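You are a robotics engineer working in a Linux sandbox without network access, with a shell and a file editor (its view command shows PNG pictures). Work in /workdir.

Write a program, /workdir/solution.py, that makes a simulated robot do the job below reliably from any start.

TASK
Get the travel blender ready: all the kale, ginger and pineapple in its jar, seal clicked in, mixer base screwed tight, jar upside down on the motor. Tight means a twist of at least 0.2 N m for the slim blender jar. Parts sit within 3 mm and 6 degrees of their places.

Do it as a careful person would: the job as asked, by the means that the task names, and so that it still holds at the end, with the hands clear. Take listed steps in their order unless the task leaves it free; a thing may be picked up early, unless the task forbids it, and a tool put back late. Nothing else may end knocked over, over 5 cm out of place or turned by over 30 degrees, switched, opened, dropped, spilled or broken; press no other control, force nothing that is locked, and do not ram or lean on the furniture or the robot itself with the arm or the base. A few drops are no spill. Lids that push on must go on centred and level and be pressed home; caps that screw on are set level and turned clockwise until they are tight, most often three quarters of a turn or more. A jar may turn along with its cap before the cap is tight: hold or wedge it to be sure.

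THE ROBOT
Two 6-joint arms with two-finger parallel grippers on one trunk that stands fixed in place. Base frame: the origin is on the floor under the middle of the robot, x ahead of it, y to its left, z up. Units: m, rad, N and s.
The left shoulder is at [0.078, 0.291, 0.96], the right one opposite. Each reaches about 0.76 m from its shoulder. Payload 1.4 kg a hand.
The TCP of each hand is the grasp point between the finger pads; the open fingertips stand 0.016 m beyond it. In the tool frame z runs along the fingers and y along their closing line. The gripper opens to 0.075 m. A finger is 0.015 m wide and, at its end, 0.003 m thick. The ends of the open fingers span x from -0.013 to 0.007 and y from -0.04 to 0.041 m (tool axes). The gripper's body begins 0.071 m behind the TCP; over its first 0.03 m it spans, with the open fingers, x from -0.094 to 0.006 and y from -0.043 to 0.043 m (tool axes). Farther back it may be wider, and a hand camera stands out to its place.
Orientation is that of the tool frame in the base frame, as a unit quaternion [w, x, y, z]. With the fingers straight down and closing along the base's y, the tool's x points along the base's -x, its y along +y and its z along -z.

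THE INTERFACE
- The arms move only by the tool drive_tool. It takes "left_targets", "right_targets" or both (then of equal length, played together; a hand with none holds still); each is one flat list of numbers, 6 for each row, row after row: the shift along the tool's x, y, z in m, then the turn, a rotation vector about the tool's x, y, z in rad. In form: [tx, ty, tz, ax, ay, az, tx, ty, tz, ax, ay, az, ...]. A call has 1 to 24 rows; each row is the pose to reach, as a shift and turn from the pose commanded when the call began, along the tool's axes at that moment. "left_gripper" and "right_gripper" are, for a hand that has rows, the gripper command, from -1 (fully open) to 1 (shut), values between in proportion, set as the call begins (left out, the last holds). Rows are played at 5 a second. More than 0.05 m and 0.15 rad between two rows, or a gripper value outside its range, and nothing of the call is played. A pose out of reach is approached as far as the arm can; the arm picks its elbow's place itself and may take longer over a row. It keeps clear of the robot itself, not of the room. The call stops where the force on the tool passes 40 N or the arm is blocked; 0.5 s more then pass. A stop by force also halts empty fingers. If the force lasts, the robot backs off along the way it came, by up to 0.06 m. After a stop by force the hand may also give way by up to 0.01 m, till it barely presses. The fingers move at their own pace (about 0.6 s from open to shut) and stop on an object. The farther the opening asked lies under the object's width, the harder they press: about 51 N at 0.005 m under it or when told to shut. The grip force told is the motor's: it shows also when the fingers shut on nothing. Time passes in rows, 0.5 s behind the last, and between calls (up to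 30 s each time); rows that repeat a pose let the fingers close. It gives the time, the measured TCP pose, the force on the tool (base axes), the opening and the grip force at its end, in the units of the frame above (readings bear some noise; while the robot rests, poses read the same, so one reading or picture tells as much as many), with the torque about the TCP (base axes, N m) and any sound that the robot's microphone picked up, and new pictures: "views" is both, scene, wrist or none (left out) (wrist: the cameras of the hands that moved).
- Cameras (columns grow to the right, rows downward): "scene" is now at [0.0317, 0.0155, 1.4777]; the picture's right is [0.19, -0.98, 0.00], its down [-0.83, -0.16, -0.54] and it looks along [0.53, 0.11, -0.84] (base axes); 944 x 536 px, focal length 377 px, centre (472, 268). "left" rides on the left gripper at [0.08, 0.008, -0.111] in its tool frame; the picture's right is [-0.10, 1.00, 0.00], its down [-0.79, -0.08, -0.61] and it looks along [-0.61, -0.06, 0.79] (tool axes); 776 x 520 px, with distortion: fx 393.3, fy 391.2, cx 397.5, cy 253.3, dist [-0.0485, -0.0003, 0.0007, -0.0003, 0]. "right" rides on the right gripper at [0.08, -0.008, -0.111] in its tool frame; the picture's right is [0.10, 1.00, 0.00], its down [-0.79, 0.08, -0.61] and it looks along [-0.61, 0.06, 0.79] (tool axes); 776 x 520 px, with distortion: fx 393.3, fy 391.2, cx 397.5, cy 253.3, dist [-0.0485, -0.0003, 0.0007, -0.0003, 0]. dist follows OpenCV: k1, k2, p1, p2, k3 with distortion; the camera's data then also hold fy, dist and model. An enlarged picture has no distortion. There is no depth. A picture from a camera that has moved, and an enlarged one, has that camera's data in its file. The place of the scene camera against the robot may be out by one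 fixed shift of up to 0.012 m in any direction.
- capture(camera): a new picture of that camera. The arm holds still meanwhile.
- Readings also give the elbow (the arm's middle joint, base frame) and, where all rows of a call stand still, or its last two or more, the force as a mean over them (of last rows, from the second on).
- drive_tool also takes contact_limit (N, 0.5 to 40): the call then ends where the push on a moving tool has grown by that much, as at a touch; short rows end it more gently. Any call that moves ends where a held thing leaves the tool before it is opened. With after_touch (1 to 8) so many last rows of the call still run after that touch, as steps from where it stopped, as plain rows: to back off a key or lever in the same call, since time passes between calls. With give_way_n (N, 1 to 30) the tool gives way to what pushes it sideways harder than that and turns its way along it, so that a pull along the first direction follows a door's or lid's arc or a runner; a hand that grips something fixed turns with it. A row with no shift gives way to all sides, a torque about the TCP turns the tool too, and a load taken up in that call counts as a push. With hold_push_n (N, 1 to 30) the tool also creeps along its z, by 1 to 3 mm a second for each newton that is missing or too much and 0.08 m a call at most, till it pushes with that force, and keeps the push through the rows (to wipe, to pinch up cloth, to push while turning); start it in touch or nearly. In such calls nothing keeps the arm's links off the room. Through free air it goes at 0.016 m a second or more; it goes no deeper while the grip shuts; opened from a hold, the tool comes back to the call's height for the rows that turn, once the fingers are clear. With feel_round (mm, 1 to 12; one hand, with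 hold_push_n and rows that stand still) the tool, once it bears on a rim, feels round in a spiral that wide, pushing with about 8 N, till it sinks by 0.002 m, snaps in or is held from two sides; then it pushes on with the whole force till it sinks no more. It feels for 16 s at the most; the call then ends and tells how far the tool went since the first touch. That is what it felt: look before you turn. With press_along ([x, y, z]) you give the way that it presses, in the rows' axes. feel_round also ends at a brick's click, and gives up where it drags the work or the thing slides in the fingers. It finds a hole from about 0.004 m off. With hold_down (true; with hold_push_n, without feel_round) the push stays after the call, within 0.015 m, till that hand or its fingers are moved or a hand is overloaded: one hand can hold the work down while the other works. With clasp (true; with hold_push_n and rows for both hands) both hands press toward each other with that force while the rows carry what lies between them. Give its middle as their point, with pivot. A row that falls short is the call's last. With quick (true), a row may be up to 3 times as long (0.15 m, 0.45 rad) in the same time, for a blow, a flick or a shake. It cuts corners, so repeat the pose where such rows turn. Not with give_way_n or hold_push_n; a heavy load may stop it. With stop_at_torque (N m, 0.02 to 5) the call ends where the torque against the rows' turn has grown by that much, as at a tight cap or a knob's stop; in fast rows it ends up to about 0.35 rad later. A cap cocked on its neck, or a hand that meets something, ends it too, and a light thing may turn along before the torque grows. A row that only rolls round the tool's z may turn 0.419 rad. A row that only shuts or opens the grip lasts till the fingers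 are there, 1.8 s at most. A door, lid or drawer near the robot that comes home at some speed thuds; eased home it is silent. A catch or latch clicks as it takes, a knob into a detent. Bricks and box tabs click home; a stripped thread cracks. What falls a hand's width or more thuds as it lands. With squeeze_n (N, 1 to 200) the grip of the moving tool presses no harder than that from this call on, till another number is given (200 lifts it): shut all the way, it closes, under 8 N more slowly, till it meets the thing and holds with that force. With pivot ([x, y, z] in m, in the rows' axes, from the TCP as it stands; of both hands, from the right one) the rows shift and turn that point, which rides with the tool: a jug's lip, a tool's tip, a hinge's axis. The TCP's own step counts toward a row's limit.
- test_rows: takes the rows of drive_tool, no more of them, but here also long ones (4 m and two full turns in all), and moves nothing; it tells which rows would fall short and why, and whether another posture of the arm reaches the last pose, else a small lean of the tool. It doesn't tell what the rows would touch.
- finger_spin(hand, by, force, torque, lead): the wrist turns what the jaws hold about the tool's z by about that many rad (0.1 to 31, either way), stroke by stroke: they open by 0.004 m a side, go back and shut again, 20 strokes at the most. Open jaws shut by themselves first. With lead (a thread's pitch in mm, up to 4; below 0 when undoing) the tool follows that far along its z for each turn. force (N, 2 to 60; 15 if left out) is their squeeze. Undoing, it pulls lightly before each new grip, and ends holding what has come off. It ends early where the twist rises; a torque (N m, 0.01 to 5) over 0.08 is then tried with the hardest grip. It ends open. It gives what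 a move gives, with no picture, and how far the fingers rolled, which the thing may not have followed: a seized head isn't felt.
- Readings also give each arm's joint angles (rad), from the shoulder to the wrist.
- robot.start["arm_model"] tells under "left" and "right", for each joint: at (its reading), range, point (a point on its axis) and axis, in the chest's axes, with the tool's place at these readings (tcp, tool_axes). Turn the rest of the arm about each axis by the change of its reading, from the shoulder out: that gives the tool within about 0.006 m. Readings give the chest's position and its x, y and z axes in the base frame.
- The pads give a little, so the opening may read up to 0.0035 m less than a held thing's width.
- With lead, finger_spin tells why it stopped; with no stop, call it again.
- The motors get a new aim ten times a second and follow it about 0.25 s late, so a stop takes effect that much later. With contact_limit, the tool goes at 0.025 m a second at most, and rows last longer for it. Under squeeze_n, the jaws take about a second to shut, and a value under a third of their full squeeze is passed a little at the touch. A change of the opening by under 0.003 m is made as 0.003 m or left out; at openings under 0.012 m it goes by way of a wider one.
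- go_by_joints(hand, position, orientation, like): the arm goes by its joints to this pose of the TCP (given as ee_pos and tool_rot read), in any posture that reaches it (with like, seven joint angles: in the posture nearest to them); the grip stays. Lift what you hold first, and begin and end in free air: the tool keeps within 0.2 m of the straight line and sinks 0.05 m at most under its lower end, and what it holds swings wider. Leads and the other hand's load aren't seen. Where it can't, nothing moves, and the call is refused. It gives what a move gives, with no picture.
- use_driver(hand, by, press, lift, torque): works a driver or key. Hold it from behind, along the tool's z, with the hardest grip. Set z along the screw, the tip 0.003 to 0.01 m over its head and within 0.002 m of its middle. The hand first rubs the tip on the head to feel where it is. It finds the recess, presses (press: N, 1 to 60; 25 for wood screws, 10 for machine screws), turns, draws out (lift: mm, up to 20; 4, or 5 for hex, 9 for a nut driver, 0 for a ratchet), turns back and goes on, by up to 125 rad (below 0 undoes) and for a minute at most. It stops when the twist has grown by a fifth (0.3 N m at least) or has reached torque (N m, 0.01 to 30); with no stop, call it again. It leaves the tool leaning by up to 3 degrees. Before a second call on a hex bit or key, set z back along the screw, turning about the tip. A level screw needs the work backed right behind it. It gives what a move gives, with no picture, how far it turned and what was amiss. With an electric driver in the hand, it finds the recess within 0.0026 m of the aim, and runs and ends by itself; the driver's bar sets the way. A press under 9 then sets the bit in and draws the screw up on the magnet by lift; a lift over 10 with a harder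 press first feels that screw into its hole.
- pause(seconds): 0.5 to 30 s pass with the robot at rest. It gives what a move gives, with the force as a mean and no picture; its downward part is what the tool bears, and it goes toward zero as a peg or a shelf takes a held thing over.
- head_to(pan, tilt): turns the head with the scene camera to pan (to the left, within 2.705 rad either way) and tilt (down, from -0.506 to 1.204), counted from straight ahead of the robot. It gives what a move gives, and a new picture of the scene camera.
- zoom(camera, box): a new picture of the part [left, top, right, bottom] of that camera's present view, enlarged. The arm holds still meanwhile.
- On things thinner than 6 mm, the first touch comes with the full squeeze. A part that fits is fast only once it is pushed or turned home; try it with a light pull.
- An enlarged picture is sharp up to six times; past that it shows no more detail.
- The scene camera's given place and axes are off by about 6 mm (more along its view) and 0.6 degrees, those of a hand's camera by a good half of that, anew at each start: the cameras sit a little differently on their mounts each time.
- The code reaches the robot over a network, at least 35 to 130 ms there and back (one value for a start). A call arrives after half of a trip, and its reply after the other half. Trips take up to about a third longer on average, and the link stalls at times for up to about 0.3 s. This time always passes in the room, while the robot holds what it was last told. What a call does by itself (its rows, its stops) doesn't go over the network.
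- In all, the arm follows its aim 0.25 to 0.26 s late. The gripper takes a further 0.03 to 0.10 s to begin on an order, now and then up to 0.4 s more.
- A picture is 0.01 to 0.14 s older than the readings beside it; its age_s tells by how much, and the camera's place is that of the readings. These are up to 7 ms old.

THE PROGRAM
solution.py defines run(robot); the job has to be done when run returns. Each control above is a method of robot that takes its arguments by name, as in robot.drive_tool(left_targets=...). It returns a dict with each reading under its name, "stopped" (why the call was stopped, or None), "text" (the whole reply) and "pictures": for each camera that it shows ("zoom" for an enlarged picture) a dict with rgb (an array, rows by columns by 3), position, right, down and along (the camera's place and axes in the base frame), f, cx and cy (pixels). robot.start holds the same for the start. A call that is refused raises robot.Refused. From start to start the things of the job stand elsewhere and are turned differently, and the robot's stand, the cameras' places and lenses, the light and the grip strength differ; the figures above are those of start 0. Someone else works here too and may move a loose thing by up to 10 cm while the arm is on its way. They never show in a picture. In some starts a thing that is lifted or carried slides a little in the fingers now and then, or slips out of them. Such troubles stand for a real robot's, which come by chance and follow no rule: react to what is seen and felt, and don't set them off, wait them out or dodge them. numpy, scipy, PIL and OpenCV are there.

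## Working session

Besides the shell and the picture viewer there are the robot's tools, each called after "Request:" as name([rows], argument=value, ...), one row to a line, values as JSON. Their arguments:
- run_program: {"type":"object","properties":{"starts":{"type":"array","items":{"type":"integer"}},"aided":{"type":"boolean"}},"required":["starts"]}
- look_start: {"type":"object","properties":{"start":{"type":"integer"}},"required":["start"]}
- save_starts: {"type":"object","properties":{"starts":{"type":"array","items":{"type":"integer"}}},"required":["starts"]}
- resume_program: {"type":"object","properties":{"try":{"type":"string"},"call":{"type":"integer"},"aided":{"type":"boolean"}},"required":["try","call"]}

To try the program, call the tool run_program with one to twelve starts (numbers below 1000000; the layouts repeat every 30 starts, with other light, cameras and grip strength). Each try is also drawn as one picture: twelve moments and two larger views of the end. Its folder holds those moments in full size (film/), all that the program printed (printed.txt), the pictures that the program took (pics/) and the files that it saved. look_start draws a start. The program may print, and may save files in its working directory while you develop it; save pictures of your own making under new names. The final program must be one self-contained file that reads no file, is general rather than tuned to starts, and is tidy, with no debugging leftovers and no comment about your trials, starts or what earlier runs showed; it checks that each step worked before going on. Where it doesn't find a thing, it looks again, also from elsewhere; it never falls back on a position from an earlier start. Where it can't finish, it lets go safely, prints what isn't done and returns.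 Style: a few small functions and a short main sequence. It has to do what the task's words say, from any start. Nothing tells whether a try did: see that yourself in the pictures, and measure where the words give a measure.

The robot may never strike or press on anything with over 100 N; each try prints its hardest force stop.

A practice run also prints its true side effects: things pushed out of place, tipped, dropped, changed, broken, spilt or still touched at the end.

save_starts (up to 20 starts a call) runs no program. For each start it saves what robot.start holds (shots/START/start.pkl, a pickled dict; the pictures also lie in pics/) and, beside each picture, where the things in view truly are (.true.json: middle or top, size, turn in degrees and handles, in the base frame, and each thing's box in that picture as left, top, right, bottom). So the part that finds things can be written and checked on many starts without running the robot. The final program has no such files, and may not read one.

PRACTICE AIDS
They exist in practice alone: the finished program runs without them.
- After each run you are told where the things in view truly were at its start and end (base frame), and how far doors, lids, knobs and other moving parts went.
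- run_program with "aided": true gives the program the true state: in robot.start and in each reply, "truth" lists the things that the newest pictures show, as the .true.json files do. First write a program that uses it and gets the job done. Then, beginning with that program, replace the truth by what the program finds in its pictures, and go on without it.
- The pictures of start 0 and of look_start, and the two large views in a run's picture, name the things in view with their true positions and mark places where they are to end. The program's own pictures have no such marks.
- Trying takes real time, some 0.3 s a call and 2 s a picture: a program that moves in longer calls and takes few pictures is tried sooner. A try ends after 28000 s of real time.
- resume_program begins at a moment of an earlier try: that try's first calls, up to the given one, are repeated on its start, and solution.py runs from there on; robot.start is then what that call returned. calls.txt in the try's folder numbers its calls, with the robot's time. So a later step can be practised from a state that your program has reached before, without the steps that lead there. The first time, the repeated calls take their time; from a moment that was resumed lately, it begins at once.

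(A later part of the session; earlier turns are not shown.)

```bash
cd /workdir/dev && cat p7_looking.py
```

```text
# ---------------------------------------------------------------- looking

# The scores at which a thing counts as found anywhere, and as seen again at its place.
SURE = {"kale": 0.68, "ginger": 0.55, "pineapple": 0.68, "ring": 0.45, "base": 0.35, "jar": 0.23, "blender": 0.3, "motor": 0.5}
LIKELY = {"kale": 0.54, "ginger": 0.44, "pineapple": 0.54, "ring": 0.36, "base": 0.17, "jar": 0.16, "blender": 0.17, "motor": 0.2}
OUTLOOKS = np.array([[0.04, 0.1, 1.72, 1.32, 0.96, 0.04], [0.39, 0.09, 1.53, 1.22, 1.44, -0.93], [0.51, -0.42, 2.21, 0.79, 1.71, -0.6],
                     [0.83, -0.07, 2.25, 0.39, 2.07, -1.36], [1.1, 0.75, 1.19, 1.28, 2.3, -1.55], [0.88, 0.39, 1.19, 1.3, 1.74, 1.52],
                     [0.27, 0.44, 1.49, 1.06, 1.15, 1.03], [0.27, -0.24, 2.38, 0.39, 0.98, 1.68]])


def overview(rig):
    """A sharp picture of the whole table from the head."""
    wide = rig.lens = rig.do("capture", camera="scene")["pictures"]["scene"]
    size = 0.9 * wide["f"] * np.divide(wide["rgb"].shape[1::-1], wide["rgb"].shape[1])
    corners = [np.array([wide["cx"] - 0.75 * wide["f"], wide["cy"]]) + (size - 4) * (i, j) for i in (0, 1) for j in (-1, 0)]
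    tiles = [rig.do("zoom", camera="scene", box=np.int32([*c, *(c + size)]).tolist())["pictures"]["zoom"] for c in corners]
    return View(stitch([wide] + tiles), rig.calibration.head())


def close_up(rig, thing):
    """An enlarged picture of a thing from the head."""
    x, y, z = apply(inv(rig.head.T), thing.middle)
    lens = rig.lens
    size = np.array(lens["rgb"].shape[1::-1])
    half = size / size[1] * lens["f"] * 0.14 / z
    middle = np.clip(lens["f"] * np.array([x, y]) / z + (lens["cx"], lens["cy"]), half, size - half)
    picture = rig.do("zoom", camera="scene", box=np.int32([*(middle - half), *(middle + half)]).tolist())["pictures"]["zoom"]
    return View(picture, rig.head.T, rig.head.wood)


def look(rig, hand):
    """A picture of the hand's camera, placed by the table's grain where enough of that shows."""
    picture, q = rig.do("capture", camera=hand)["pictures"][hand], rig.q(hand)
    view = View(picture, rig.calibration.camera(hand, q), rig.wood[hand])
    matched = rig.calibration.add(hand, q, view, rig.head, rig.room)
    if matched is not None:
        view.T, rig.wood[hand] = matched, view.wood
    return view


def calibrate(rig):
    """Parks the arms, maps the table with the head camera and has both hands look at it from many sides."""
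    for hand in SIDE:
        rig.follow(hand, [PARK], opening=FULL_OPENING)
    rig.calibration.nominal_head = camera_pose(rig.do("head_to", pan=0.0, tilt=1.0)["pictures"]["scene"])
    rig.head = overview(rig)
    rig.room, rig.wood = Room(rig.head), dict.fromkeys(SIDE, rig.head.wood)
    for hand in SIDE:
        views = []
        for q in OUTLOOKS[rig.clearance(hand, OUTLOOKS) > 0.03]:
            rig.travel(hand, q)
            views.append(look(rig, hand))
        if len(rig.calibration.matches[hand]) < 4:
            raise Failed(f"the {hand} camera could not be matched to the table")
        rig.calibration.fingertips[hand] = find_fingertips(views, rig.calibration.mounts[hand])
        rig.travel(hand, PARK)
    rig.calibration.adjust()
    rig.calibration.fix_head()
    rig.head.T = rig.calibration.head()
    rig.room = Room(rig.head)


def park(rig, *hands):
    for hand in sorted(hands or SIDE, key=lambda hand: -rig.tool(hand)[2, 3]):
        if abs(rig.q(hand) - PARK).max() > 0.1:
            rig.travel(hand, PARK)


def in_sight(rig, eyes, spots, height=0.03):
    """Whether no leaflet, and no thing of more than that height, stands between each spot and the eye."""
    rays = spots + 0.012 * UP + np.linspace(0, 0.24, 17)[:, None, None] * unit(eyes - spots)
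    gaps = [box_distance(rays, *b) + 0.012 for b in rig.room.leaflets] + [box_distance(rays, *t.box()) for t in rig.things if t.height > height]
    return np.all([rays[0, :, 2] > 0] + [gap.min(0) > 0.008 for gap in gaps], 0)


def visible(rig, view, thing):
    """How much of a thing shows in a picture that was just taken."""
    points, eye = thing.spheres()[:, :3], view.T[:3, 3]
    rays = np.linspace(points, eye + 0.04 * unit(points - eye), 80)
    gaps = [box_distance(rays, *t.box()) for t in rig.things if t is not thing and t.height > 0.02]
    for centres, radii in (rig.spheres(hand, rig.q(hand)) for hand in SIDE):
        gaps.append((norm(rays[:, :, None] - centres) - radii).min(-1))
    framed = abs(view.project(points) / view.rgb.shape[1::-1] - 0.5).max(1) < 0.46
    return np.mean(framed & (np.min(gaps, (0, 1)) > 0))


def in_view(rig, view, thing):
    return visible(rig, view, thing) > 0.85


def viewpoints(rig):
    """Yields a picture from the head, then pictures from the hands: first those that show the most of what was hidden."""
    park(rig)
    rig.head = overview(rig)
    yield rig.head
    spots = rig.room.spots(0.012)
    spots = spots[~in_sight(rig, rig.head.T[:3, 3], spots)]
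    shown = {}
    for hand in SIDE:
        for q in OUTLOOKS[rig.clearance(hand, OUTLOOKS) > 0.03]:
            T = rig.calibration.camera(hand, q)
            x, y, z = apply(inv(T), spots).T
            shown[hand, tuple(q)] = (abs(x) < 0.85 * z) & (abs(y + 0.33 * z) < 0.25 * z) & in_sight(rig, T[:3, 3], spots)
    while shown:
        hand, q = max(shown, key=lambda key: shown[key].sum())
        seen = shown.pop((hand, q))
        shown = {key: mask & ~seen for key, mask in shown.items()}
        rig.travel(hand, np.array(q))
        view = look(rig, hand)
        rig.travel(hand, PARK)
        yield view


def measure(rig, views, thing):
    """Whether the views show a resting thing near its supposed place, and its pose by them."""
    shape, share = SHAPES[thing.kind], 1
    if thing.kind == "jar":
        shape, share = JAR_FROM_CLOSE_BY, np.clip(np.mean([visible(rig, view, thing) for view in views]), 0.4, 1)
    score, T = fit(views, shape, thing.T, [0, 0, 0.15 * (thing.kind in FOOD or thing.lies), 0.003, 0.003, 0.002 * (thing.kind == "ring")])
    return score > share * LIKELY[thing.kind], shift(z=thing.at[2] - T[2, 3]) @ T


def shows_ring(view, base):
    """Whether the ring's colour shows in the mouth of the base."""
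    mouth = lathe(*[(r, BASE_H) for r in np.linspace(0.004, BASE_R, 8)])
    return view.sample("orange", apply(base.T, mouth)[None]).mean() > 0.05


def shows_ring_down(view, base):
    """Whether the ring lies flat at the bottom of the base."""
    T = base.T @ shift(z=BASE_FLOOR)
    print("ring down", contrast(view, SHAPES["ring"], T, T[None], 0.0015)[0])  # debug
    return contrast(view, SHAPES["ring"], T, T[None], 0.0015)[0] > 0.42


def shows_base(view, motor):
    """Whether the base's colour shows just over the collar of the motor."""
    band = lathe((BASE_R, MOTOR_H + 0.006), (BASE_R, MOTOR_H + 0.011))
    print("band", view.sample("deep teal", apply(motor.T, band)[None]).mean())  # debug
    return view.sample("deep teal", apply(motor.T, band)[None]).mean() > 0.2


def is_vacant(rig, thing):
    """Whether no known thing stands in the thing's place. The pale ginger is easily mistaken for the shadow beside something."""
    return all(norm((other.middle - thing.middle)[:2]) - other.radius - thing.radius > (0.008 if thing.kind == "ginger" and other.height > 0.03 else -0.012)
               for other in rig.things + rig.doubted if other.kind not in REST_PARTS or thing.kind == "ginger")


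def postures(rig, kind):
    """The ways in which a thing may rest, as ranges of turns and a pose. What was lost or is missed may have fallen over."""
    radius, height = SIZES[kind]
    yield (0, np.pi / 2) if kind in FOOD else None, np.eye(4)
    if kind in rig.upset & {"blender"}:
        yield None, upside_down(height)
    if kind in rig.upset & {"blender", "jar", "base"}:
        for yaw in np.arange(16) * np.pi / 8:
            yield (yaw, yaw + np.pi / 8), pose(rot([0, np.pi / 2, 0]), [-height / 2, 0, radius])


def candidates(rig, view, kind, count, spots):
    """Things of a kind that the view seems to show at the spots, the likeliest first. The clear jar is likeliest where it was left."""
    found = []
    for thing in rig.remembered:
        if thing.kind == kind:
            score, T = fit([view], SHAPES[kind], thing.T, [0, 0, 0, 0.002, 0.002, 0])
            found.append((1.25 * score, Thing(kind, T)))
    for way in postures(rig, kind):
        for score, T in search(view, kind, spots, count, *way):
            thing = Thing(kind, T)
            doubt = 1.15 if thing.lies or kind in FOOD and view is not rig.head else 1
            found.append((score / doubt / (1.5 if kind == "jar" and not in_view(rig, view, thing) else 1), thing))
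    return [thing for score, thing in sorted(found, key=lambda f: -f[0]) if score > SURE[kind]]


def place_rest(rig, view, ring):
    """Notes the plate and the rails under a ring that has not been touched yet, unless it lies on the table."""
    foot = rig.room.surface(ring.at)
    if "ring" not in rig.upset:
        rig.things = [thing for thing in rig.things if thing.kind not in REST_PARTS or norm(thing.at - foot) > 0.04]
        if ring.at[2] - foot[2] > REST / 2:
            T = max(shift(*foot) @ spin(np.arange(0, np.pi, 0.035)), key=lambda T: contrast(view, SHAPES["rest"], T, T[None])[0])
            rig.things += [Thing("plate", T)] + [Thing("rail", T @ shift(y=y)) for y in RAILS]


def sight(rig, view, kind, count, spots):
    """Adds what the view shows of a kind at the spots to the known things, till there are so many."""
    spots = spots[in_sight(rig, view.T[:3, 3], spots, 0.03 if kind in FOOD else 1)]
    for thing in candidates(rig, view, kind, count + 2 * (kind in FOOD), spots + REST * UP * (kind == "ring")):
        if len(rig.all(kind)) < count and is_vacant(rig, thing):
            if view is rig.head or not in_view(rig, rig.head, thing) or kind == "ring" or measure(rig, [rig.head], thing)[0]:
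                if kind == "base" and "snap" in rig.heard and not shows_ring(view, thing):
                    thing.T = thing.T @ upside_down(BASE_H)
                rig.things.append(thing)
                if kind == "ring":
                    place_rest(rig, view, thing)


def missing(rig):
    """The kinds that should be on the table and have not been found. The blender is the jar with the base on it."""
    instead = {"jar": ["blender"], "base": ["blender"], "blender": ["jar"]}
    return [kind for kind, count in rig.expected.items() if len(rig.all(kind, *instead.get(kind, []))) < count]


def survey(rig):
    """Finds anew all that should be on the table."""
    rig.things, rig.remembered = rig.all(*REST_PARTS), rig.all("jar", "blender")
    for view in viewpoints(rig):
        for kind, count in rig.expected.items():
            if kind in missing(rig):
                sight(rig, view, kind, count, rig.room.surface(rig.room.spots()))
        if not missing(rig):
            return
    rig.doubted = []
    rig.upset.update(missing(rig))
    raise Failed(f"the {missing(rig)[0]} was not found")


def check_neighbours(rig, views, thing):
    for other in rig.all("jar", "blender", "base", "motor", *FOOD):
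        if other is not thing and norm(other.at - thing.at) < 0.2:
            scores = [contrast(view, SHAPES[other.kind], other.T, other.T[None], 0.003)[0] for view in views if in_view(rig, view, other)]
            if scores and max(scores) < 0.35 * SURE[other.kind]:
                raise Failed(f"the {other.kind} has been moved")


def confirm(rig, hand, thing):
    """Measures a resting thing again from close by and gives the correction; fails if it or a neighbour has been moved."""
    views, before = [look(rig, hand), close_up(rig, thing)], thing.middle
    check_neighbours(rig, views, thing)
    seen, T = measure(rig, views[:1 + (thing.height > 0.1)], thing)
    if not seen:
        rig.doubted += [thing] * (thing.kind in FOOD)
        raise Failed(f"the {thing.kind} is not where it was seen")
    thing.T = T
    return shift(*(thing.middle - before))


def check_hold(rig, hand, *helpers):
    """Looks how a held thing lies in the fingers, in which it may have slid or swung; gives how far it has."""
    views = [look(rig, eye) for eye in (hand, *helpers)] + [close_up(rig, rig.carried(hand))]
    thing, tool = rig.carried(hand), rig.tool(hand)
    shape, play = SHAPES[thing.kind], 0.1 if thing.kind == "ring" else 0.02
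    poses = [thing.T] + [fit(views, shape, thing.T, [play, 0.08 * k, play, 0.003 * k, 0.002, 0.003 * k], tool)[1] for k in (1, 3, 7)]
    scores = np.array([max(contrast(view, shape[:1], T, T[None], 0.001)[0] for view in views) for T in poses])
    print("hold", thing.kind, scores.round(2))  # debug
    T = poses[np.argmax(scores.clip(0.3) - [0, 0.04, 0.1, 0.15])]
    rig.held[hand].T = inv(tool) @ T
    return norm(apply(T - thing.T, [0 * UP, thing.height * UP])).max()
```

```bash
cd /workdir/dev && cat p8_handling.py
```

```text
# ---------------------------------------------------------------- taking, setting down and handing over

BACK, LIFT = shift(z=-0.06), shift(z=0.04)
ANY_TURN, WORK_AREA = (-np.pi, np.pi), ((0.2, 0.55), (-0.35, 0.35))
Grip = namedtuple("Grip", "slants heights rolls depth opening squeeze width")
GRIPS = {"ring": Grip((0.1, 1.2), (RING_H / 2, RING_H / 2), (-2, 2), 0.0127, 0.015, 12, 0.0051),
         "base": Grip((0, 1.2), (0.02, 0.03), (0, 0), 0.006, FULL_OPENING, 30, 0.059),
         "jar": Grip((0.7, 1.6), (0.06, 0.12), (0, 0), 0.006, FULL_OPENING, 40, 0.059),
         "blender": Grip((0.7, 1.6), (0.075, 0.12), (0, 0), 0.006, FULL_OPENING, 45, 0.059),
         **dict.fromkeys(FOOD, Grip((0, 1.0), (0.0115, 0.015), (-1.8, 1.8), 0.009, 0.044, 4.5, 0.022))}


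def choose(rate, *ranges):
    """Tries values within the ranges at random, then round the best ones. Gives what `rate` tells of the best: its score comes first."""
    low, high = np.transpose(ranges)
    tries = RANDOM.uniform(low, high, (2000 * len(ranges), len(ranges)))
    for spread in (0.07, 0.03, 0.012, 0.005, 0):
        results = rate(*tries.T)
        order = np.argsort(-results[0])
        if results[0].max() > 0.9 or results[0].max() < -60 * spread:
            break
        tries = np.r_[tries[order[:8]], tries[order[:8].repeat(24)] + spread * (high - low) * RANDOM.normal(size=(192, len(ranges)))].clip(low, high)
    return [result[order[0]] for result in results]


def either_hand(rate, *ranges):
    """Like `choose`, for the hand that does it best, which is given right after the score."""
    (score, *results), hand = max(((choose(partial(rate, hand), *ranges), hand) for hand in SIDE), key=lambda found: found[0][0])
    return score, hand, *results


def insist(choice, what):
    if choice[0] <= 0:
        raise Failed(f"there is no room to {what}")
    return choice[1:]


def ways_to_hold(thing):
    grip = GRIPS[thing.kind]
    return (ANY_TURN, grip.slants, grip.heights, grip.rolls) if thing.upright or thing.kind == "ring" else (ANY_TURN, (0, np.pi), grip.heights, (0, 2))


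def on_wall(T, side):
    """Moves the fingertips from the ring's middle to its wall. Side by side they stay above the rails; one over the other they go deeper."""
    across = T[:, :3, 1]
    rising = unit(UP - across * across[:, 2:])
    rise = 0.0066 * abs(np.sum(rising * T[:, :3, 0], 1)) - 0.0006 - 0.013 * abs(across[:, 2]).clip(max=0.6)
    return pose(p=rise[:, None] * rising - side[:, None] * unit(across * [1, 1, 0]) * (RING_R + RING_HOLE) / 2) @ T


def hold(kind, heading, slant, height, roll):
    """Poses of the tool round a thing, in its own frame, and how well each is liked (below 0: the palm would touch it)."""
    turn = roll if kind in FOOD else roll - np.clip(roll, -0.4, 0.4) if kind == "ring" else np.pi * (roll > 1)
    T = pose(aim(heading, slant, turn), vector(0, 0, height)) @ shift(z=-GRIPS[kind].depth)
    liking = 1 - 0.15 * (slant - GRIPS[kind].slants[0]) * (kind != "jar") - 0.6 * abs(T[:, 2, 1])
    if kind == "base":
        shallow = 0.7 * (height - GRIPS[kind].heights[0])
        T, liking = T @ shift(z=-shallow), liking - 40 * shallow
    if kind == "pineapple":
        liking -= 0.5 * np.sin(2 * bearing(T[:, :3, 1])) ** 2
    if kind == "ring":
        T = on_wall(T, np.sign(roll))
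    room = box_distance(apply(T, PALM[:, :3]), *Thing(kind, np.eye(4)).box()) - PALM[:, 3]
    return T, liking.clip(0.1) * np.sign(room.min(-1) - 0.004)


def reach(rig, hand, thing, liking, *places):
    """How well the hand can come to the grasps and lift the thing there, and can see a small thing before it takes it."""
    stages = [stage for G in places for stage in (G, G @ BACK, LIFT @ G)]
    if thing.height < 0.03:
        liking = liking * np.where(in_sight(rig, (stages[1] @ rig.calibration.mounts[hand])[:, :3, 3], thing.at), 1, 0.2)
    return rig.comfort(hand, stages, GRIPS[thing.kind].opening, [thing], limit=np.sign(liking)) * abs(liking)


def best_grasp(rig, hand, thing):
    def rate(*way):
        H, liking = hold(thing.kind, *way)
        return reach(rig, hand, thing, liking, thing.T @ H), thing.T @ H

    return choose(rate, *ways_to_hold(thing))


def close_on(rig, hand, thing, G):
    """Goes the last of the way to the grasp G and shuts the fingers on the thing; gives its pose in the tool's frame."""
    grip, flat, planned = GRIPS[thing.kind], thing.kind == "ring", inv(G) @ thing.T
    width = grip.width * (1 + 0.4 * flat * abs(planned[1, 2]))
    rig.move(hand, G @ shift(z=-0.006), 0.6, within=0.002)
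    for _ in range(3):
        rig.move(hand, G, 0.4, within=(0.003, 0.003, 0.0008) if flat else 0.001)
        grasped = inv(rig.tool(hand)) @ thing.T
        a = (rig.tool(hand)[:3, 3] - G[:3, 3]) * 1000  # debug
        fits = abs(rig.grip(hand, 0, grip.squeeze) - width) < min(0.007, width / 3)
        print("closed", thing.kind, a.round(1), ((rig.tool(hand)[:3, 3] - G[:3, 3]) * 1000).round(1), rig.opening(hand), "tilt %.2f" % planned[1, 2])  # debug
        shallow = flat and G[2, :3] * [1, 0, 1] @ (inv(G) @ rig.tool(hand))[:3, 3] > 0.0013 + 0.002 * abs(planned[1, 2])
        if fits and not shallow:
            grasped[1, 3] = planned[1, 3]
            return grasped
        rig.grip(hand, grip.opening)
        if not shallow:
            break
    rig.move(hand, LIFT @ G @ shift(z=-0.015) if flat else G @ BACK, 0.6)
    raise Failed(f"the fingers did not close on the {thing.kind}")


def grasp(rig, hand, thing, G):
    """Goes to a standing thing, looks at it once more and takes hold of it."""
    if not rig.held[OTHER[hand]]:
        park(rig, OTHER[hand])
    rig.travel(hand, G @ BACK, GRIPS[thing.kind].opening)
    G = confirm(rig, hand, thing) @ G
    rig.upset.add(thing.kind)
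    rig.held[hand], thing.T = thing, close_on(rig, hand, thing, G)
    rig.things.remove(thing)


def take(rig, hand, thing, G):
    grasp(rig, hand, thing, G)
    rig.move(hand, LIFT @ rig.tool(hand), 0.6)


def let_go(rig, hand, way=BACK):
    """Opens the fingers and draws them back."""
    thing, rig.held[hand] = rig.held[hand], None
    rig.grip(hand, min(GRIPS[thing.kind].opening, rig.opening(hand) + 0.016))
    rig.move(hand, rig.tool(hand) @ way, 0.6)


def leave(rig, hand):
    """Lets go of a thing that stands on the table."""
    thing = rig.carried(hand)
    thing.T = shift(*rig.room.surface(thing.middle)) @ (np.eye(4) if thing.T[2, 2] > 0 else upside_down(thing.height))
    rig.things.append(thing)
    if thing.upright:
        rig.upset.discard(thing.kind)
    let_go(rig, hand)


def set_down(rig, hand, G):
    rig.travel(hand, LIFT @ G)
    rig.press(hand, 4)
    print("set down", (rig.tool(hand)[:3, 3] - G[:3, 3]) * 1000)  # debug
    if rig.tool(hand)[2, 3] - G[2, 3] > 0.025:
        raise Failed(f"the {rig.held[hand].kind} did not reach the table")
    leave(rig, hand)


def footing(rig, thing, x, y):
    """The places on the table or the board, and how well the thing can stand at each: level, with room round it, in reach of both hands."""
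    spots = rig.room.surface(vector(x, y, 0))
    room = np.min([box_distance(spots, *b) for b in rig.room.boxes + [t.box() for t in rig.things if t is not thing]], 0)
    far = norm(vector(x - 0.06, abs(y) + 0.3, 0))
    return spots, np.min([(rig.room.flat_round(spots) - 0.033) / 0.008, (room - 0.04) / 0.05, 0.75 + room, (0.66 - far) / 0.03], 0)


def relocate(rig, thing, spot):
    """Stands a thing on another place of the table. A base that has fallen over may be stood on either end."""
    def rate(hand, turn, flip, *way):
        H, liking = hold(thing.kind, *way)
        way_up = np.where(flip[:, None, None] > 0.5, upside_down(thing.height), np.eye(4))
        here, there = thing.T @ H, shift(*spot) @ spin(turn) @ way_up @ H
        return reach(rig, hand, thing, liking, here, there), here, there

    flips = 0, int(thing.kind == "base" and thing.lies)
    hand, here, there = insist(either_hand(rate, ANY_TURN, flips, *ways_to_hold(thing)), f"move the {thing.kind}")
    take(rig, hand, thing, here)
    set_down(rig, hand, there)


def put_down(rig, hand):
    """Stands a held thing on a free place, upright if that can be done."""
    def rate(way_up, x, y, turn):
        spots, limit = footing(rig, thing, x, y)
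        G = shift(*(spots + 0.004 * UP).T) @ spin(turn) @ way_up @ inv(thing.T)
        return rig.comfort(hand, [G, G @ BACK, LIFT @ G], GRIPS[thing.kind].opening, [thing], limit=limit), G

    thing = rig.held[hand]
    if thing.kind in ("base", "blender"):
        check_hold(rig, hand)
    choice = choose(partial(rate, np.eye(4)), *WORK_AREA, ANY_TURN)
    if choice[0] <= 0 and thing.kind != "jar":
        choice = choose(partial(rate, upside_down(thing.height)), *WORK_AREA, ANY_TURN)
    set_down(rig, hand, *insist(choice, f"put the {thing.kind} down"))


def draw_back(rig, hand):
    """Takes an empty hand out of whatever it is near, and parks it."""
    if rig.state[hand + "_finger_force"] > 2:
        rig.grip(hand, rig.opening(hand) + 0.016)
    back = rig.tool(hand) @ shift(z=-0.04)
    if rig.clearance(hand, rig.q(hand)) < 0.01 and rig.ease(hand, [back]) > 0:
        rig.move(hand, back, 0.6)
    park(rig, hand)


def free_hands(rig):
    """Lets go of what stands on the table and parks the empty hands; then puts down what is still held."""
    rig.do("pause", seconds=1)
    for hand in SIDE:
        if not rig.holds(hand):
            rig.held[hand] = None
        elif rig.carried(hand).upright and abs(rig.carried(hand).at - rig.room.surface(rig.carried(hand).at))[2] < 0.006:
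            leave(rig, hand)
    for hand in sorted(SIDE, key=lambda hand: (rig.holds(hand), -rig.tool(hand)[2, 3])):
        if rig.holds(hand):
            put_down(rig, hand)
        draw_back(rig, hand)


def offer(rig, giver, new_hold):
    """Holds a thing out for the other hand, low and well over the table. Gives that hand's hold, turned about the thing's axis to suit."""
    taker, thing = OTHER[giver], rig.held[giver]

    def rate(x, y, z, heading, slant, roll, turn):
        takes = pose(aim(-SIDE[taker] * heading, slant, roll), vector(x, y, z))
        gives = takes @ inv(thing.T @ spin(turn) @ new_hold)
        comfort = rig.comfort(giver, [gives, gives @ BACK], FULL_OPENING, limit=rig.ease(taker, [takes, takes @ BACK]))
        comfort = rig.comfort(taker, [takes, takes @ BACK], FULL_OPENING, [thing], rig.calibration.joints(giver, gives)[0], comfort)
        parallel = abs(np.sum(takes[:, :3, 1] * gives[:, :3, 1], 1))
        liking = 1.84 - z - 0.3 * (parallel if thing.kind == "base" else 1 - parallel) - 2 * (0.22 - rig.room.inset(takes[:, :3, 3])).clip(0)
        return comfort * liking.clip(0.1), gives, spin(turn) @ new_hold

    choice = choose(rate, (0.3, 0.48), (-0.12, 0.12), (0.84, 1.05), (0.3, 2.0), (0.2, 1.8), (-1.7, 1.7), ANY_TURN)
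    gives, turned_hold = insist(choice, f"hand the {thing.kind} over")
    print("offer at", (gives @ thing.T)[:3, 3].round(3), rig.room.inset((gives @ thing.T)[:3, 3]).round(3))  # debug
    rig.travel(giver, gives)
    return turned_hold


def hand_over(rig, giver, new_hold):
    """The other hand takes the held thing, with a hold given in the thing's frame."""
    taker = OTHER[giver]
    for _ in range(3):
        new_hold = offer(rig, giver, new_hold)
        if check_hold(rig, giver) < 0.012:
            break
    rig.travel(taker, rig.carried(giver).T @ new_hold @ BACK, FULL_OPENING)
    check_hold(rig, giver, taker)
    offered = rig.carried(giver)
    rig.move(taker, offered.T @ new_hold @ BACK, 0.6)
    rig.held[taker] = Thing(offered.kind, close_on(rig, taker, offered, offered.T @ new_hold))
    let_go(rig, giver)
    park(rig, giver)


def fetch(rig, hand, thing, new_hold):
    """Gets a thing into the hand with that hold: directly if it can, else by way of the other hand."""
    def rate(turn):
        G = thing.T @ spin(turn) @ new_hold
        return reach(rig, hand, thing, np.ones(len(G)), G), G

    score, G = choose(rate, ANY_TURN)
    if score > 0.3:
        return take(rig, hand, thing, G)
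    if best_grasp(rig, OTHER[hand], thing)[0] < 0.3:
        take(rig, hand, thing, *insist(best_grasp(rig, hand, thing), f"take the {thing.kind}"))
        put_down(rig, hand)
        thing = rig.the(thing.kind)
    take(rig, OTHER[hand], thing, *insist(best_grasp(rig, OTHER[hand], thing), f"take the {thing.kind}"))
    hand_over(rig, OTHER[hand], new_hold)
```

```bash
cd /workdir/dev && cat p9_steps.py
```

```text
# ---------------------------------------------------------------- the food

BASE_HOLD = shift(z=0.008)
ON_JAR = upside_down(BLENDER_H)
STEADYING = ANY_TURN, *GRIPS["blender"][:3]
STROKE, THREAD = 1.6, 0.005


def best_drop(rig, hand):
    """The pose of the tool that holds a piece just over the jar's mouth."""
    def rate(heading, slant, height):
        G = shift(*rig.the("jar").at) @ hold("kale", heading, slant, JAR_H + height, 0)[0]
        return rig.comfort(hand, [G, LIFT @ G], GRIPS["kale"].opening) * (1.26 - 15 * height - 0.15 * slant), G

    return choose(rate, ANY_TURN, (0, 0.9), (0.016, 0.024))


def screwing(rig, spots, limit, holder, turn, *way):
    """The comfort of screwing at the spots, the grasps that hold the jar and the poses at which the other hand's strokes begin."""
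    H, liking = hold("blender", *way)
    holds, firsts = shift(*spots.T) @ H, shift(*spots.T) @ spin(turn) @ shift(z=THREAD) @ ON_JAR @ BASE_HOLD
    strokes = [firsts @ spin(angle) for angle in np.linspace(0, STROKE, 4)] + [LIFT @ firsts, LIFT @ firsts @ spin(STROKE)]
    ignore = [*rig.all("jar", "blender", "base", *FOOD), *rig.held.values()]
    limit = np.minimum(np.minimum(limit, np.sign(liking)), rig.ease(OTHER[holder], strokes))
    comfort = rig.comfort(holder, [holds, holds @ BACK], FULL_OPENING, ignore, limit=limit)
    return rig.comfort(OTHER[holder], strokes, FULL_OPENING, ignore, rig.calibration.joints(holder, holds)[0], comfort), holds, firsts


def best_screwing(rig, jar):
    return either_hand(partial(screwing, rig, jar.at, float(jar.upright)), ANY_TURN, *STEADYING)


def bring_jar(rig, jar, away_from=()):
    """Stands the jar where both hands can work at it."""
    def rate(holder, x, y, *rest):
        spots, limit = footing(rig, jar, x, y)
        limit = np.min([limit] + [norm(spots - other.at) / 0.2 - 0.4 for other in away_from], 0)
        return screwing(rig, spots, limit, holder, *rest)[0], spots

    relocate(rig, jar, insist(either_hand(rate, *WORK_AREA, ANY_TURN, *STEADYING), "stand the jar")[1])
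    survey(rig)


def next_piece(rig):
    """A piece of food that is easy to take or else the easiest, with the grasp and the hand for it."""
    choices = []
    for hand, piece in sorted(product(SIDE, rig.all(*FOOD)), key=lambda pair: norm(pair[1].at - [0.1, 0.3 * SIDE[pair[0]], TABLE])):
        choices.append((*best_grasp(rig, hand, piece), hand, piece))
        if choices[-1][0] > 0.8:
            break
    return max(choices, key=lambda choice: choice[0])


def put_in(rig, G, hand, piece):
    """Drops a piece of food into the jar."""
    jar = rig.the("jar")
    (drop,) = insist(best_drop(rig, hand), "reach over the jar")
    rig.expected[piece.kind] = len(rig.all(piece.kind))
    take(rig, hand, piece, G)
    try:
        rig.travel(hand, LIFT @ drop)
        drop = confirm(rig, hand, jar) @ drop
        rig.move(hand, drop, 0.6, within=0.0012)
        let_go(rig, hand, inv(drop) @ LIFT @ drop)
    finally:
        let_go_over_jar = not rig.holds(hand) and norm((rig.tool(hand) - drop)[:2, 3]) < 0.06
        rig.expected[piece.kind] -= int(let_go_over_jar)


def look_for_strays(rig):
    """Looks round the jar for pieces that missed it, and keeps those that a hand can get at."""
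    spots = rig.room.surface(rig.room.spots())
    for _, view in zip(range(2), viewpoints(rig)):
        for kind, count in FOOD.items():
            sight(rig, view, kind, count, spots[norm(spots - rig.the("jar").at) < 0.2])
    for piece in rig.all(*FOOD):
        if max(best_grasp(rig, hand, piece)[0] for hand in SIDE) <= 0:
            print(f"Something like {piece.kind} lies out of reach beside the jar.")
            rig.things.remove(piece)


def fill_jar(rig):
    if min(best_screwing(rig, rig.the("jar"))[0], *(best_drop(rig, hand)[0] for hand in SIDE)) < 0.4:
        bring_jar(rig, rig.the("jar"))
    for _ in range(12):
        if not rig.all(*FOOD):
            look_for_strays(rig)
        if not rig.all(*FOOD):
            return
        score, G, hand, piece = next_piece(rig)
        if score > 0:
            put_in(rig, G, hand, piece)
        elif norm(piece.at - rig.the("jar").at) < 0.15:
            bring_jar(rig, rig.the("jar"), rig.all(*FOOD))
        else:
            rig.doubted.append(piece)
            raise Failed(f"the {piece.kind} is out of reach")
    raise Failed("food is left on the table")

# ---------------------------------------------------------------- the seal


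BORE_OPENING = 0.0395


def over_base(at, heading, height):
    """The pose of the tool with the fingertips so high over the rim of a base that stands there."""
    return shift(*(at + (BASE_H + height) * UP).T) @ pose(aim(heading, 0)) @ shift(z=-0.016)


def in_bore(at, heading, height):
    """Likewise, but leaning so that the fingers, which widen backward, fit into the bore."""
    return over_base(at, heading, height) @ pose(rot([0, -0.22, 0]), [0.007, 0, 0.016]) @ shift(x=-0.005, z=-0.016)


def sealing(rig, at, limit, hand, heading, side):
    """How well the hand can sweep over the rim in two directions and press into the bore; and these directions."""
    across = heading + np.sign(side) * np.pi / 2
    stages = [over_base(at, way, height) for way in (heading, across) for height in (0, 0.04)] + [in_bore(at, heading, -0.014)]
    return rig.comfort(hand, stages, 0.07, rig.all("base"), limit=limit), heading, across


def best_sealing(rig, base):
    return either_hand(partial(sealing, rig, base.at, float(base.upright)), ANY_TURN, (-1, 1))


def bring_base(rig, base):
    """Stands the base where the seal can be pressed in."""
    def rate(hand, x, y, *rest):
        spots, limit = footing(rig, base, x, y)
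        return sealing(rig, spots, limit, hand, *rest)[0], spots

    relocate(rig, base, insist(either_hand(rate, *WORK_AREA, ANY_TURN, (-1, 1)), "stand the base")[1])
    survey(rig)


def examine_ring(rig, ring):
    """Looks at the ring from two sides, since it may lie on its rest, on the table or aslant between them."""
    def rate(hand, heading, slant, roll):
        G = shift(*ring.at) @ pose(aim(heading, slant, roll)) @ shift(z=-0.07)
        clear = in_sight(rig, (G @ rig.calibration.mounts[hand])[:, :3, 3], ring.at)
        return rig.comfort(hand, [G], GRIPS["ring"].opening) * np.where(clear, 1, 0.2) * (1.1 + 0.5 * (G[:, 2, 0] - np.sin(slant)) / 2), G

    hand, G = insist(either_hand(rate, ANY_TURN, (0, 1.2), (-1.7, 1.7)), "look at the ring")
    views = [close_up(rig, ring)]
    rig.travel(hand, G, GRIPS["ring"].opening)
    views.append(look(rig, hand))
    ray = (ring.at - rig.head.T[:3, 3]) / (rig.head.T[2, 3] - ring.at[2])
    fits = [fit(views, SHAPES["ring"], shift(*sink * ray) @ ring.T, [0.15, 0.15, 0, 0.004, 0.004, 0.004]) for sink in (0, REST / 2, REST)]
    _, ring.T = max(fits, key=lambda found: found[0])
    for level in rig.room.surface(ring.at)[2] + np.array([0, REST]):
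        if ring.T[2, 2] > 0.995 and abs(ring.at[2] - level) < 0.004:
            ring.T = shift(*ring.at[:2], level)
    place_rest(rig, views[0], ring)


def lay_seal(rig):
    """Takes the ring by its wall and lets it go just over the rim of the base."""
    ring, base = rig.the("ring"), rig.the("base")
    examine_ring(rig, ring)

    def rate(hand, turn, *way):
        H, liking = hold("ring", *way)
        here, there = ring.T @ H, shift(*base.at) @ shift(z=BASE_H + 0.0025 + 0.009 * abs(H[:, 2, 1])) @ spin(turn) @ H
        return rig.comfort(hand, [here, here @ BACK, LIFT @ here, there, LIFT @ there], GRIPS["ring"].opening, [ring, base]) * liking, here, there, H

    hand, here, there, H = insist(either_hand(rate, ANY_TURN, *ways_to_hold(ring)), "move the ring")
    take(rig, hand, ring, here)
    rig.expected["ring"] = 0
    there = shift(z=(there @ (inv(H) - ring.T))[2, 3]) @ there
    rig.travel(hand, LIFT @ there)
    confirm(rig, hand, base)
    check_hold(rig, hand)
    G = shift(*(base.at - (there @ ring.T)[:3, 3])[:2]) @ there
    rig.move(hand, shift(z=0.006) @ G, 0.5, within=0.001)
    rig.move(hand, G, 0.4, within=0.001)
    let_go(rig, hand, inv(G) @ LIFT @ G)


def sweep_rim(rig, hand, base, heading):
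    """Shuts the fingers just over the rim, so that a ring that hangs on it drops in."""
    rig.move(hand, over_base(base.at, heading, 0.02), opening=0.072)
    for height in np.arange(-0.0025, 0.008, 0.0015):
        rig.move(hand, over_base(base.at, heading, height), 0.5, within=0.0008)
        passed = rig.grip(hand, 0.049, 5) < 0.056
        rig.grip(hand, 0.068)
        if passed:
            break
    rig.move(hand, over_base(base.at, heading, 0.03))


def between_blades(rig, hand, base, view):
    """The heading at which the fingers can go down the bore between the four blades."""
    points = apply(base.T, lathe(*[(r, BLADE_H) for r in np.linspace(0.006, 0.015, 10)]))[None]
    steel = view.sample("light", points) - view.sample("teal", points)
    blade = np.angle(np.mean((steel - steel.mean()) * np.exp(4j * bearing(points - base.at)))) / 4

    def rate(heading):
        comfort = rig.comfort(hand, [in_bore(base.at, heading, height) for height in (-0.014, 0.04)], BORE_OPENING, [base])
        return np.minimum(comfort / 0.6, 1) * (0.02 + np.sin(2 * (heading - blade)) ** 2) * (1 - 0.02 * norm(offset(in_bore(base.at, heading, 0), rig.tool(hand)))), heading

    return insist(choose(rate, ANY_TURN), "reach into the base")[0]


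def press_seal(rig):
    """Centres the ring and presses it down the bore, with a fingertip on either side, till it clicks."""
    base = rig.the("base")
    hand, heading, across = insist(best_sealing(rig, base), "press the seal in")
    park(rig, OTHER[hand])
    rig.travel(hand, over_base(base.at, across, 0.04))
    confirm(rig, hand, base)
    view = look(rig, hand)
    if not shows_ring(view, base):
        rig.expected["ring"] = 1
        raise Failed("the ring is not on the base")
    for way in (across, heading):
        if not shows_ring_down(view, base):
            sweep_rim(rig, hand, base, way)
            confirm(rig, hand, base)
            view = look(rig, hand)
    heading = between_blades(rig, hand, base, view)
    rig.travel(hand, in_bore(base.at, heading, 0.03), BORE_OPENING)
    confirm(rig, hand, base)
    rig.move(hand, in_bore(base.at, heading, 0.002), 0.5, within=0.0007)
    for force in (10, 16, 22):
        if "snap" not in rig.heard:
            rig.press(hand, force)
            print("pressed", force, (rig.tool(hand)[:3, 3] - in_bore(base.at, heading, 0)[:3, 3]) * 1000, rig.opening(hand))  # debug
    rig.move(hand, shift(z=0.005) @ rig.tool(hand), 0.4)
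    rig.grip(hand, BORE_OPENING - 0.005)
    rig.move(hand, shift(z=0.045) @ rig.tool(hand), 0.5)


def fit_seal(rig):
    if "snap" not in rig.heard:
        if best_sealing(rig, rig.the("base"))[0] < 0.4:
            bring_base(rig, rig.the("base"))
        if rig.all("ring"):
            lay_seal(rig)
        press_seal(rig)
    if "snap" not in rig.heard:
        raise Failed("the seal did not click")

# ---------------------------------------------------------------- the base and the motor


def seat(rig, hand, goal, depth):
    """Lowers a held thing into a socket of that depth, to the goal but for a turn. On the rim it feels round, then lifts and looks again."""
    thing = rig.held[hand]
    for miss in range(4):
        check_hold(rig, hand)
        G = shift(*RANDOM.normal(0, 0.001 * miss, 2)) @ goal @ spin(bearing((inv(goal) @ rig.carried(hand).T)[:3, 0])) @ inv(thing.T)
        rig.move(hand, shift(z=depth + 0.008) @ G, 0.5, within=0.0008)
        for options in ({}, {"feel_round": 7}):
            rig.press(hand, 6, **options)
            short = rig.tool(hand)[2, 3] - G[2, 3]
            print("seat", (rig.tool(hand)[:3, 3] - G[:3, 3]) * 1000)  # debug
            if short < 0.6 * depth:
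                return
        thing.T = inv(rig.tool(hand)) @ shift(z=depth - short) @ rig.carried(hand).T
        rig.move(hand, shift(z=0.015) @ rig.tool(hand), 0.5)
    raise Failed(f"the {thing.kind} did not go home")


def stand_by(rig, hand, jar, steady):
    """Holds the base low over a free place, where it comes to no harm, while the other hand goes to the jar."""
    def rate(x, y, turn):
        spots = rig.room.surface(jar.at + vector(x, SIDE[hand] * y, 0))
        G, limit = shift(*(spots + 0.03 * UP).T) @ spin(turn) @ upside_down(BASE_H) @ inv(base.T), rig.room.flat_round(spots) / 0.05
        for other in rig.calibration.joints(OTHER[hand], np.array([steady, steady @ BACK]))[0]:
            limit = rig.comfort(hand, [G], other=other, limit=limit)
        return limit, G

    base = rig.held[hand]
    score, G = choose(rate, (-0.1, 0.2), (0.12, 0.25), ANY_TURN)
    print("stand by", score, G[:3, 3], jar.at)  # debug
    rig.travel(hand, G if score > 0.3 else PARK)


def set_base_on(rig, hand):
    """Sets the base level on the neck of the jar that the other hand holds. From then on the two are one thing."""
    rig.expected = dict.fromkeys(("motor", "blender", "jar", "base"), 1)
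    seat(rig, hand, shift(*rig.carried(OTHER[hand]).at) @ ON_JAR, 0.0135)
    let_go(rig, hand, shift(z=-0.032))
    rig.held[OTHER[hand]] = Thing("blender", rig.held[OTHER[hand]].T)


def is_tight(rig, hand):
    """Twists on in small steps, till both wrists feel twice the twist that is asked for. That must come from the base alone."""
    for _ in range(3):
        reply = rig.rows(hand, spin([0.05] * 3))
        print("twist", reply[hand + "_wrist_torque"], reply[OTHER[hand] + "_wrist_torque"])  # debug
        if min(reply[hand + "_wrist_torque"][2], -reply[OTHER[hand] + "_wrist_torque"][2]) > 0.45:
            rig.grip(hand, 0.068)
            if rig.rows(hand, spin([0.08, 0.16, 0.24]), stop_at_torque=0.3)["stopped"]:
                raise Failed("something is in the way of the turning hand")
            return True
    return False


def stroke(rig, hand, G):
    """Grips the base at G and turns it clockwise as far as the wrist goes. It is tight if it resists right from that fresh grip."""
    rig.move(hand, shift(z=0.03) @ G, within=0.002)
    rig.move(hand, G, 0.6, within=0.0015)
    if abs(rig.grip(hand, 0, GRIPS["base"].squeeze) - GRIPS["base"].width) > 0.003:
        raise Failed("the base is not on the jar")
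    before = rig.tool(hand)
    q = rig.calibration.joints(hand, before @ spin(np.linspace(0, STROKE, 21)[1:]))[0]
    stopped = rig.rows(hand, inv(chain(hand, rig.q(hand))[-1]) @ chain(hand, q)[-1], stop_at_torque=0.35, hold_push_n=3)["stopped"]
    print("stroke", -offset(rig.tool(hand), before)[2], stopped)  # debug
    tight = stopped and abs(offset(rig.tool(hand), before)[2]) < STROKE / 2 and is_tight(rig, hand)
    rig.grip(hand, FULL_OPENING)
    rig.move(hand, shift(z=0.032) @ rig.tool(hand))
    return tight


def screw_base(rig):
    """One hand holds the jar on the table while the other turns the base, stroke by stroke."""
    if best_screwing(rig, rig.the("jar", "blender"))[0] < 0.2:
        bring_jar(rig, rig.the("jar", "blender"))
    for base in rig.all("base"):
        if base.lies:
            bring_base(rig, base)
    jar = rig.the("jar", "blender")
    spot, (holder, steady, first) = jar.at, insist(best_screwing(rig, jar), "screw the base on")
    turner = OTHER[holder]
    if rig.all("base"):
        fetch(rig, turner, rig.the("base"), BASE_HOLD)
        stand_by(rig, turner, jar, steady)
    grasp(rig, holder, jar, steady)
    rig.travel(turner, shift(*(rig.carried(holder).at - spot)[:2], 0.045) @ first, None if rig.held[turner] else FULL_OPENING)
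    if rig.held[turner]:
        set_base_on(rig, turner)
    for _ in range(10):
        if stroke(rig, turner, shift(*(rig.carried(holder).at - spot)[:2]) @ first):
            rig.expected = {"motor": 1, "blender": 1}
            park(rig, turner)
            return leave(rig, holder)
    raise Failed("the base did not come tight")


def mount(rig):
    """Hands the jar over so that it is held by its foot, and lowers its base into the motor."""
    blender, motor = rig.the("blender"), rig.the("motor")
    goal = shift(*motor.at) @ shift(z=MOTOR_H - WELL_DEPTH) @ ON_JAR

    def rate(hand, heading, slant):
        H = pose(aim(heading, slant - np.pi), vector(0, 0, 0.022)) @ shift(z=-0.002)
        G = goal @ H
        return rig.comfort(hand, [G, G @ BACK, shift(z=0.06) @ G], FULL_OPENING, [blender]) * (1 - 0.2 * abs(slant - 0.4)), G, H

    hand, G, new_hold = insist(either_hand(rate, ANY_TURN, (0, 1.2)), "reach over the motor")
    fetch(rig, hand, blender, new_hold)
    rig.travel(hand, shift(z=0.06) @ G)
    goal = confirm(rig, hand, motor) @ goal
    seat(rig, hand, goal, WELL_DEPTH)
    let_go(rig, hand)
    rig.things.append(Thing("blender", goal))
    park(rig)
    if not shows_base(close_up(rig, motor), motor):
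        raise Failed("the jar does not stand on the motor")

# ---------------------------------------------------------------- the job


def attempt(rig, step):
    """Does a step, beginning anew with free hands and a fresh look whenever something goes wrong."""
    for _ in range(8):
        try:
            if step is not calibrate:
                free_hands(rig)
                survey(rig)
            step(rig)
            return True
        except Failed as failure:
            print(f"Trying again, since {failure}.")
    return False


def run(robot):
    rig = Rig(robot)
    steps = [(calibrate, "finding the table"), (fill_jar, "filling the jar"), (fit_seal, "clicking the seal in"),
             (screw_base, "screwing the base tight"), (mount, "setting the jar on the motor")]
    while steps and attempt(rig, steps[0][0]):
        steps.pop(0)
    if steps:
        print("Not done: " + ", ".join(name for _, name in steps) + ".")
        if rig.room:
            with suppress(Failed):
                free_hands(rig)
```

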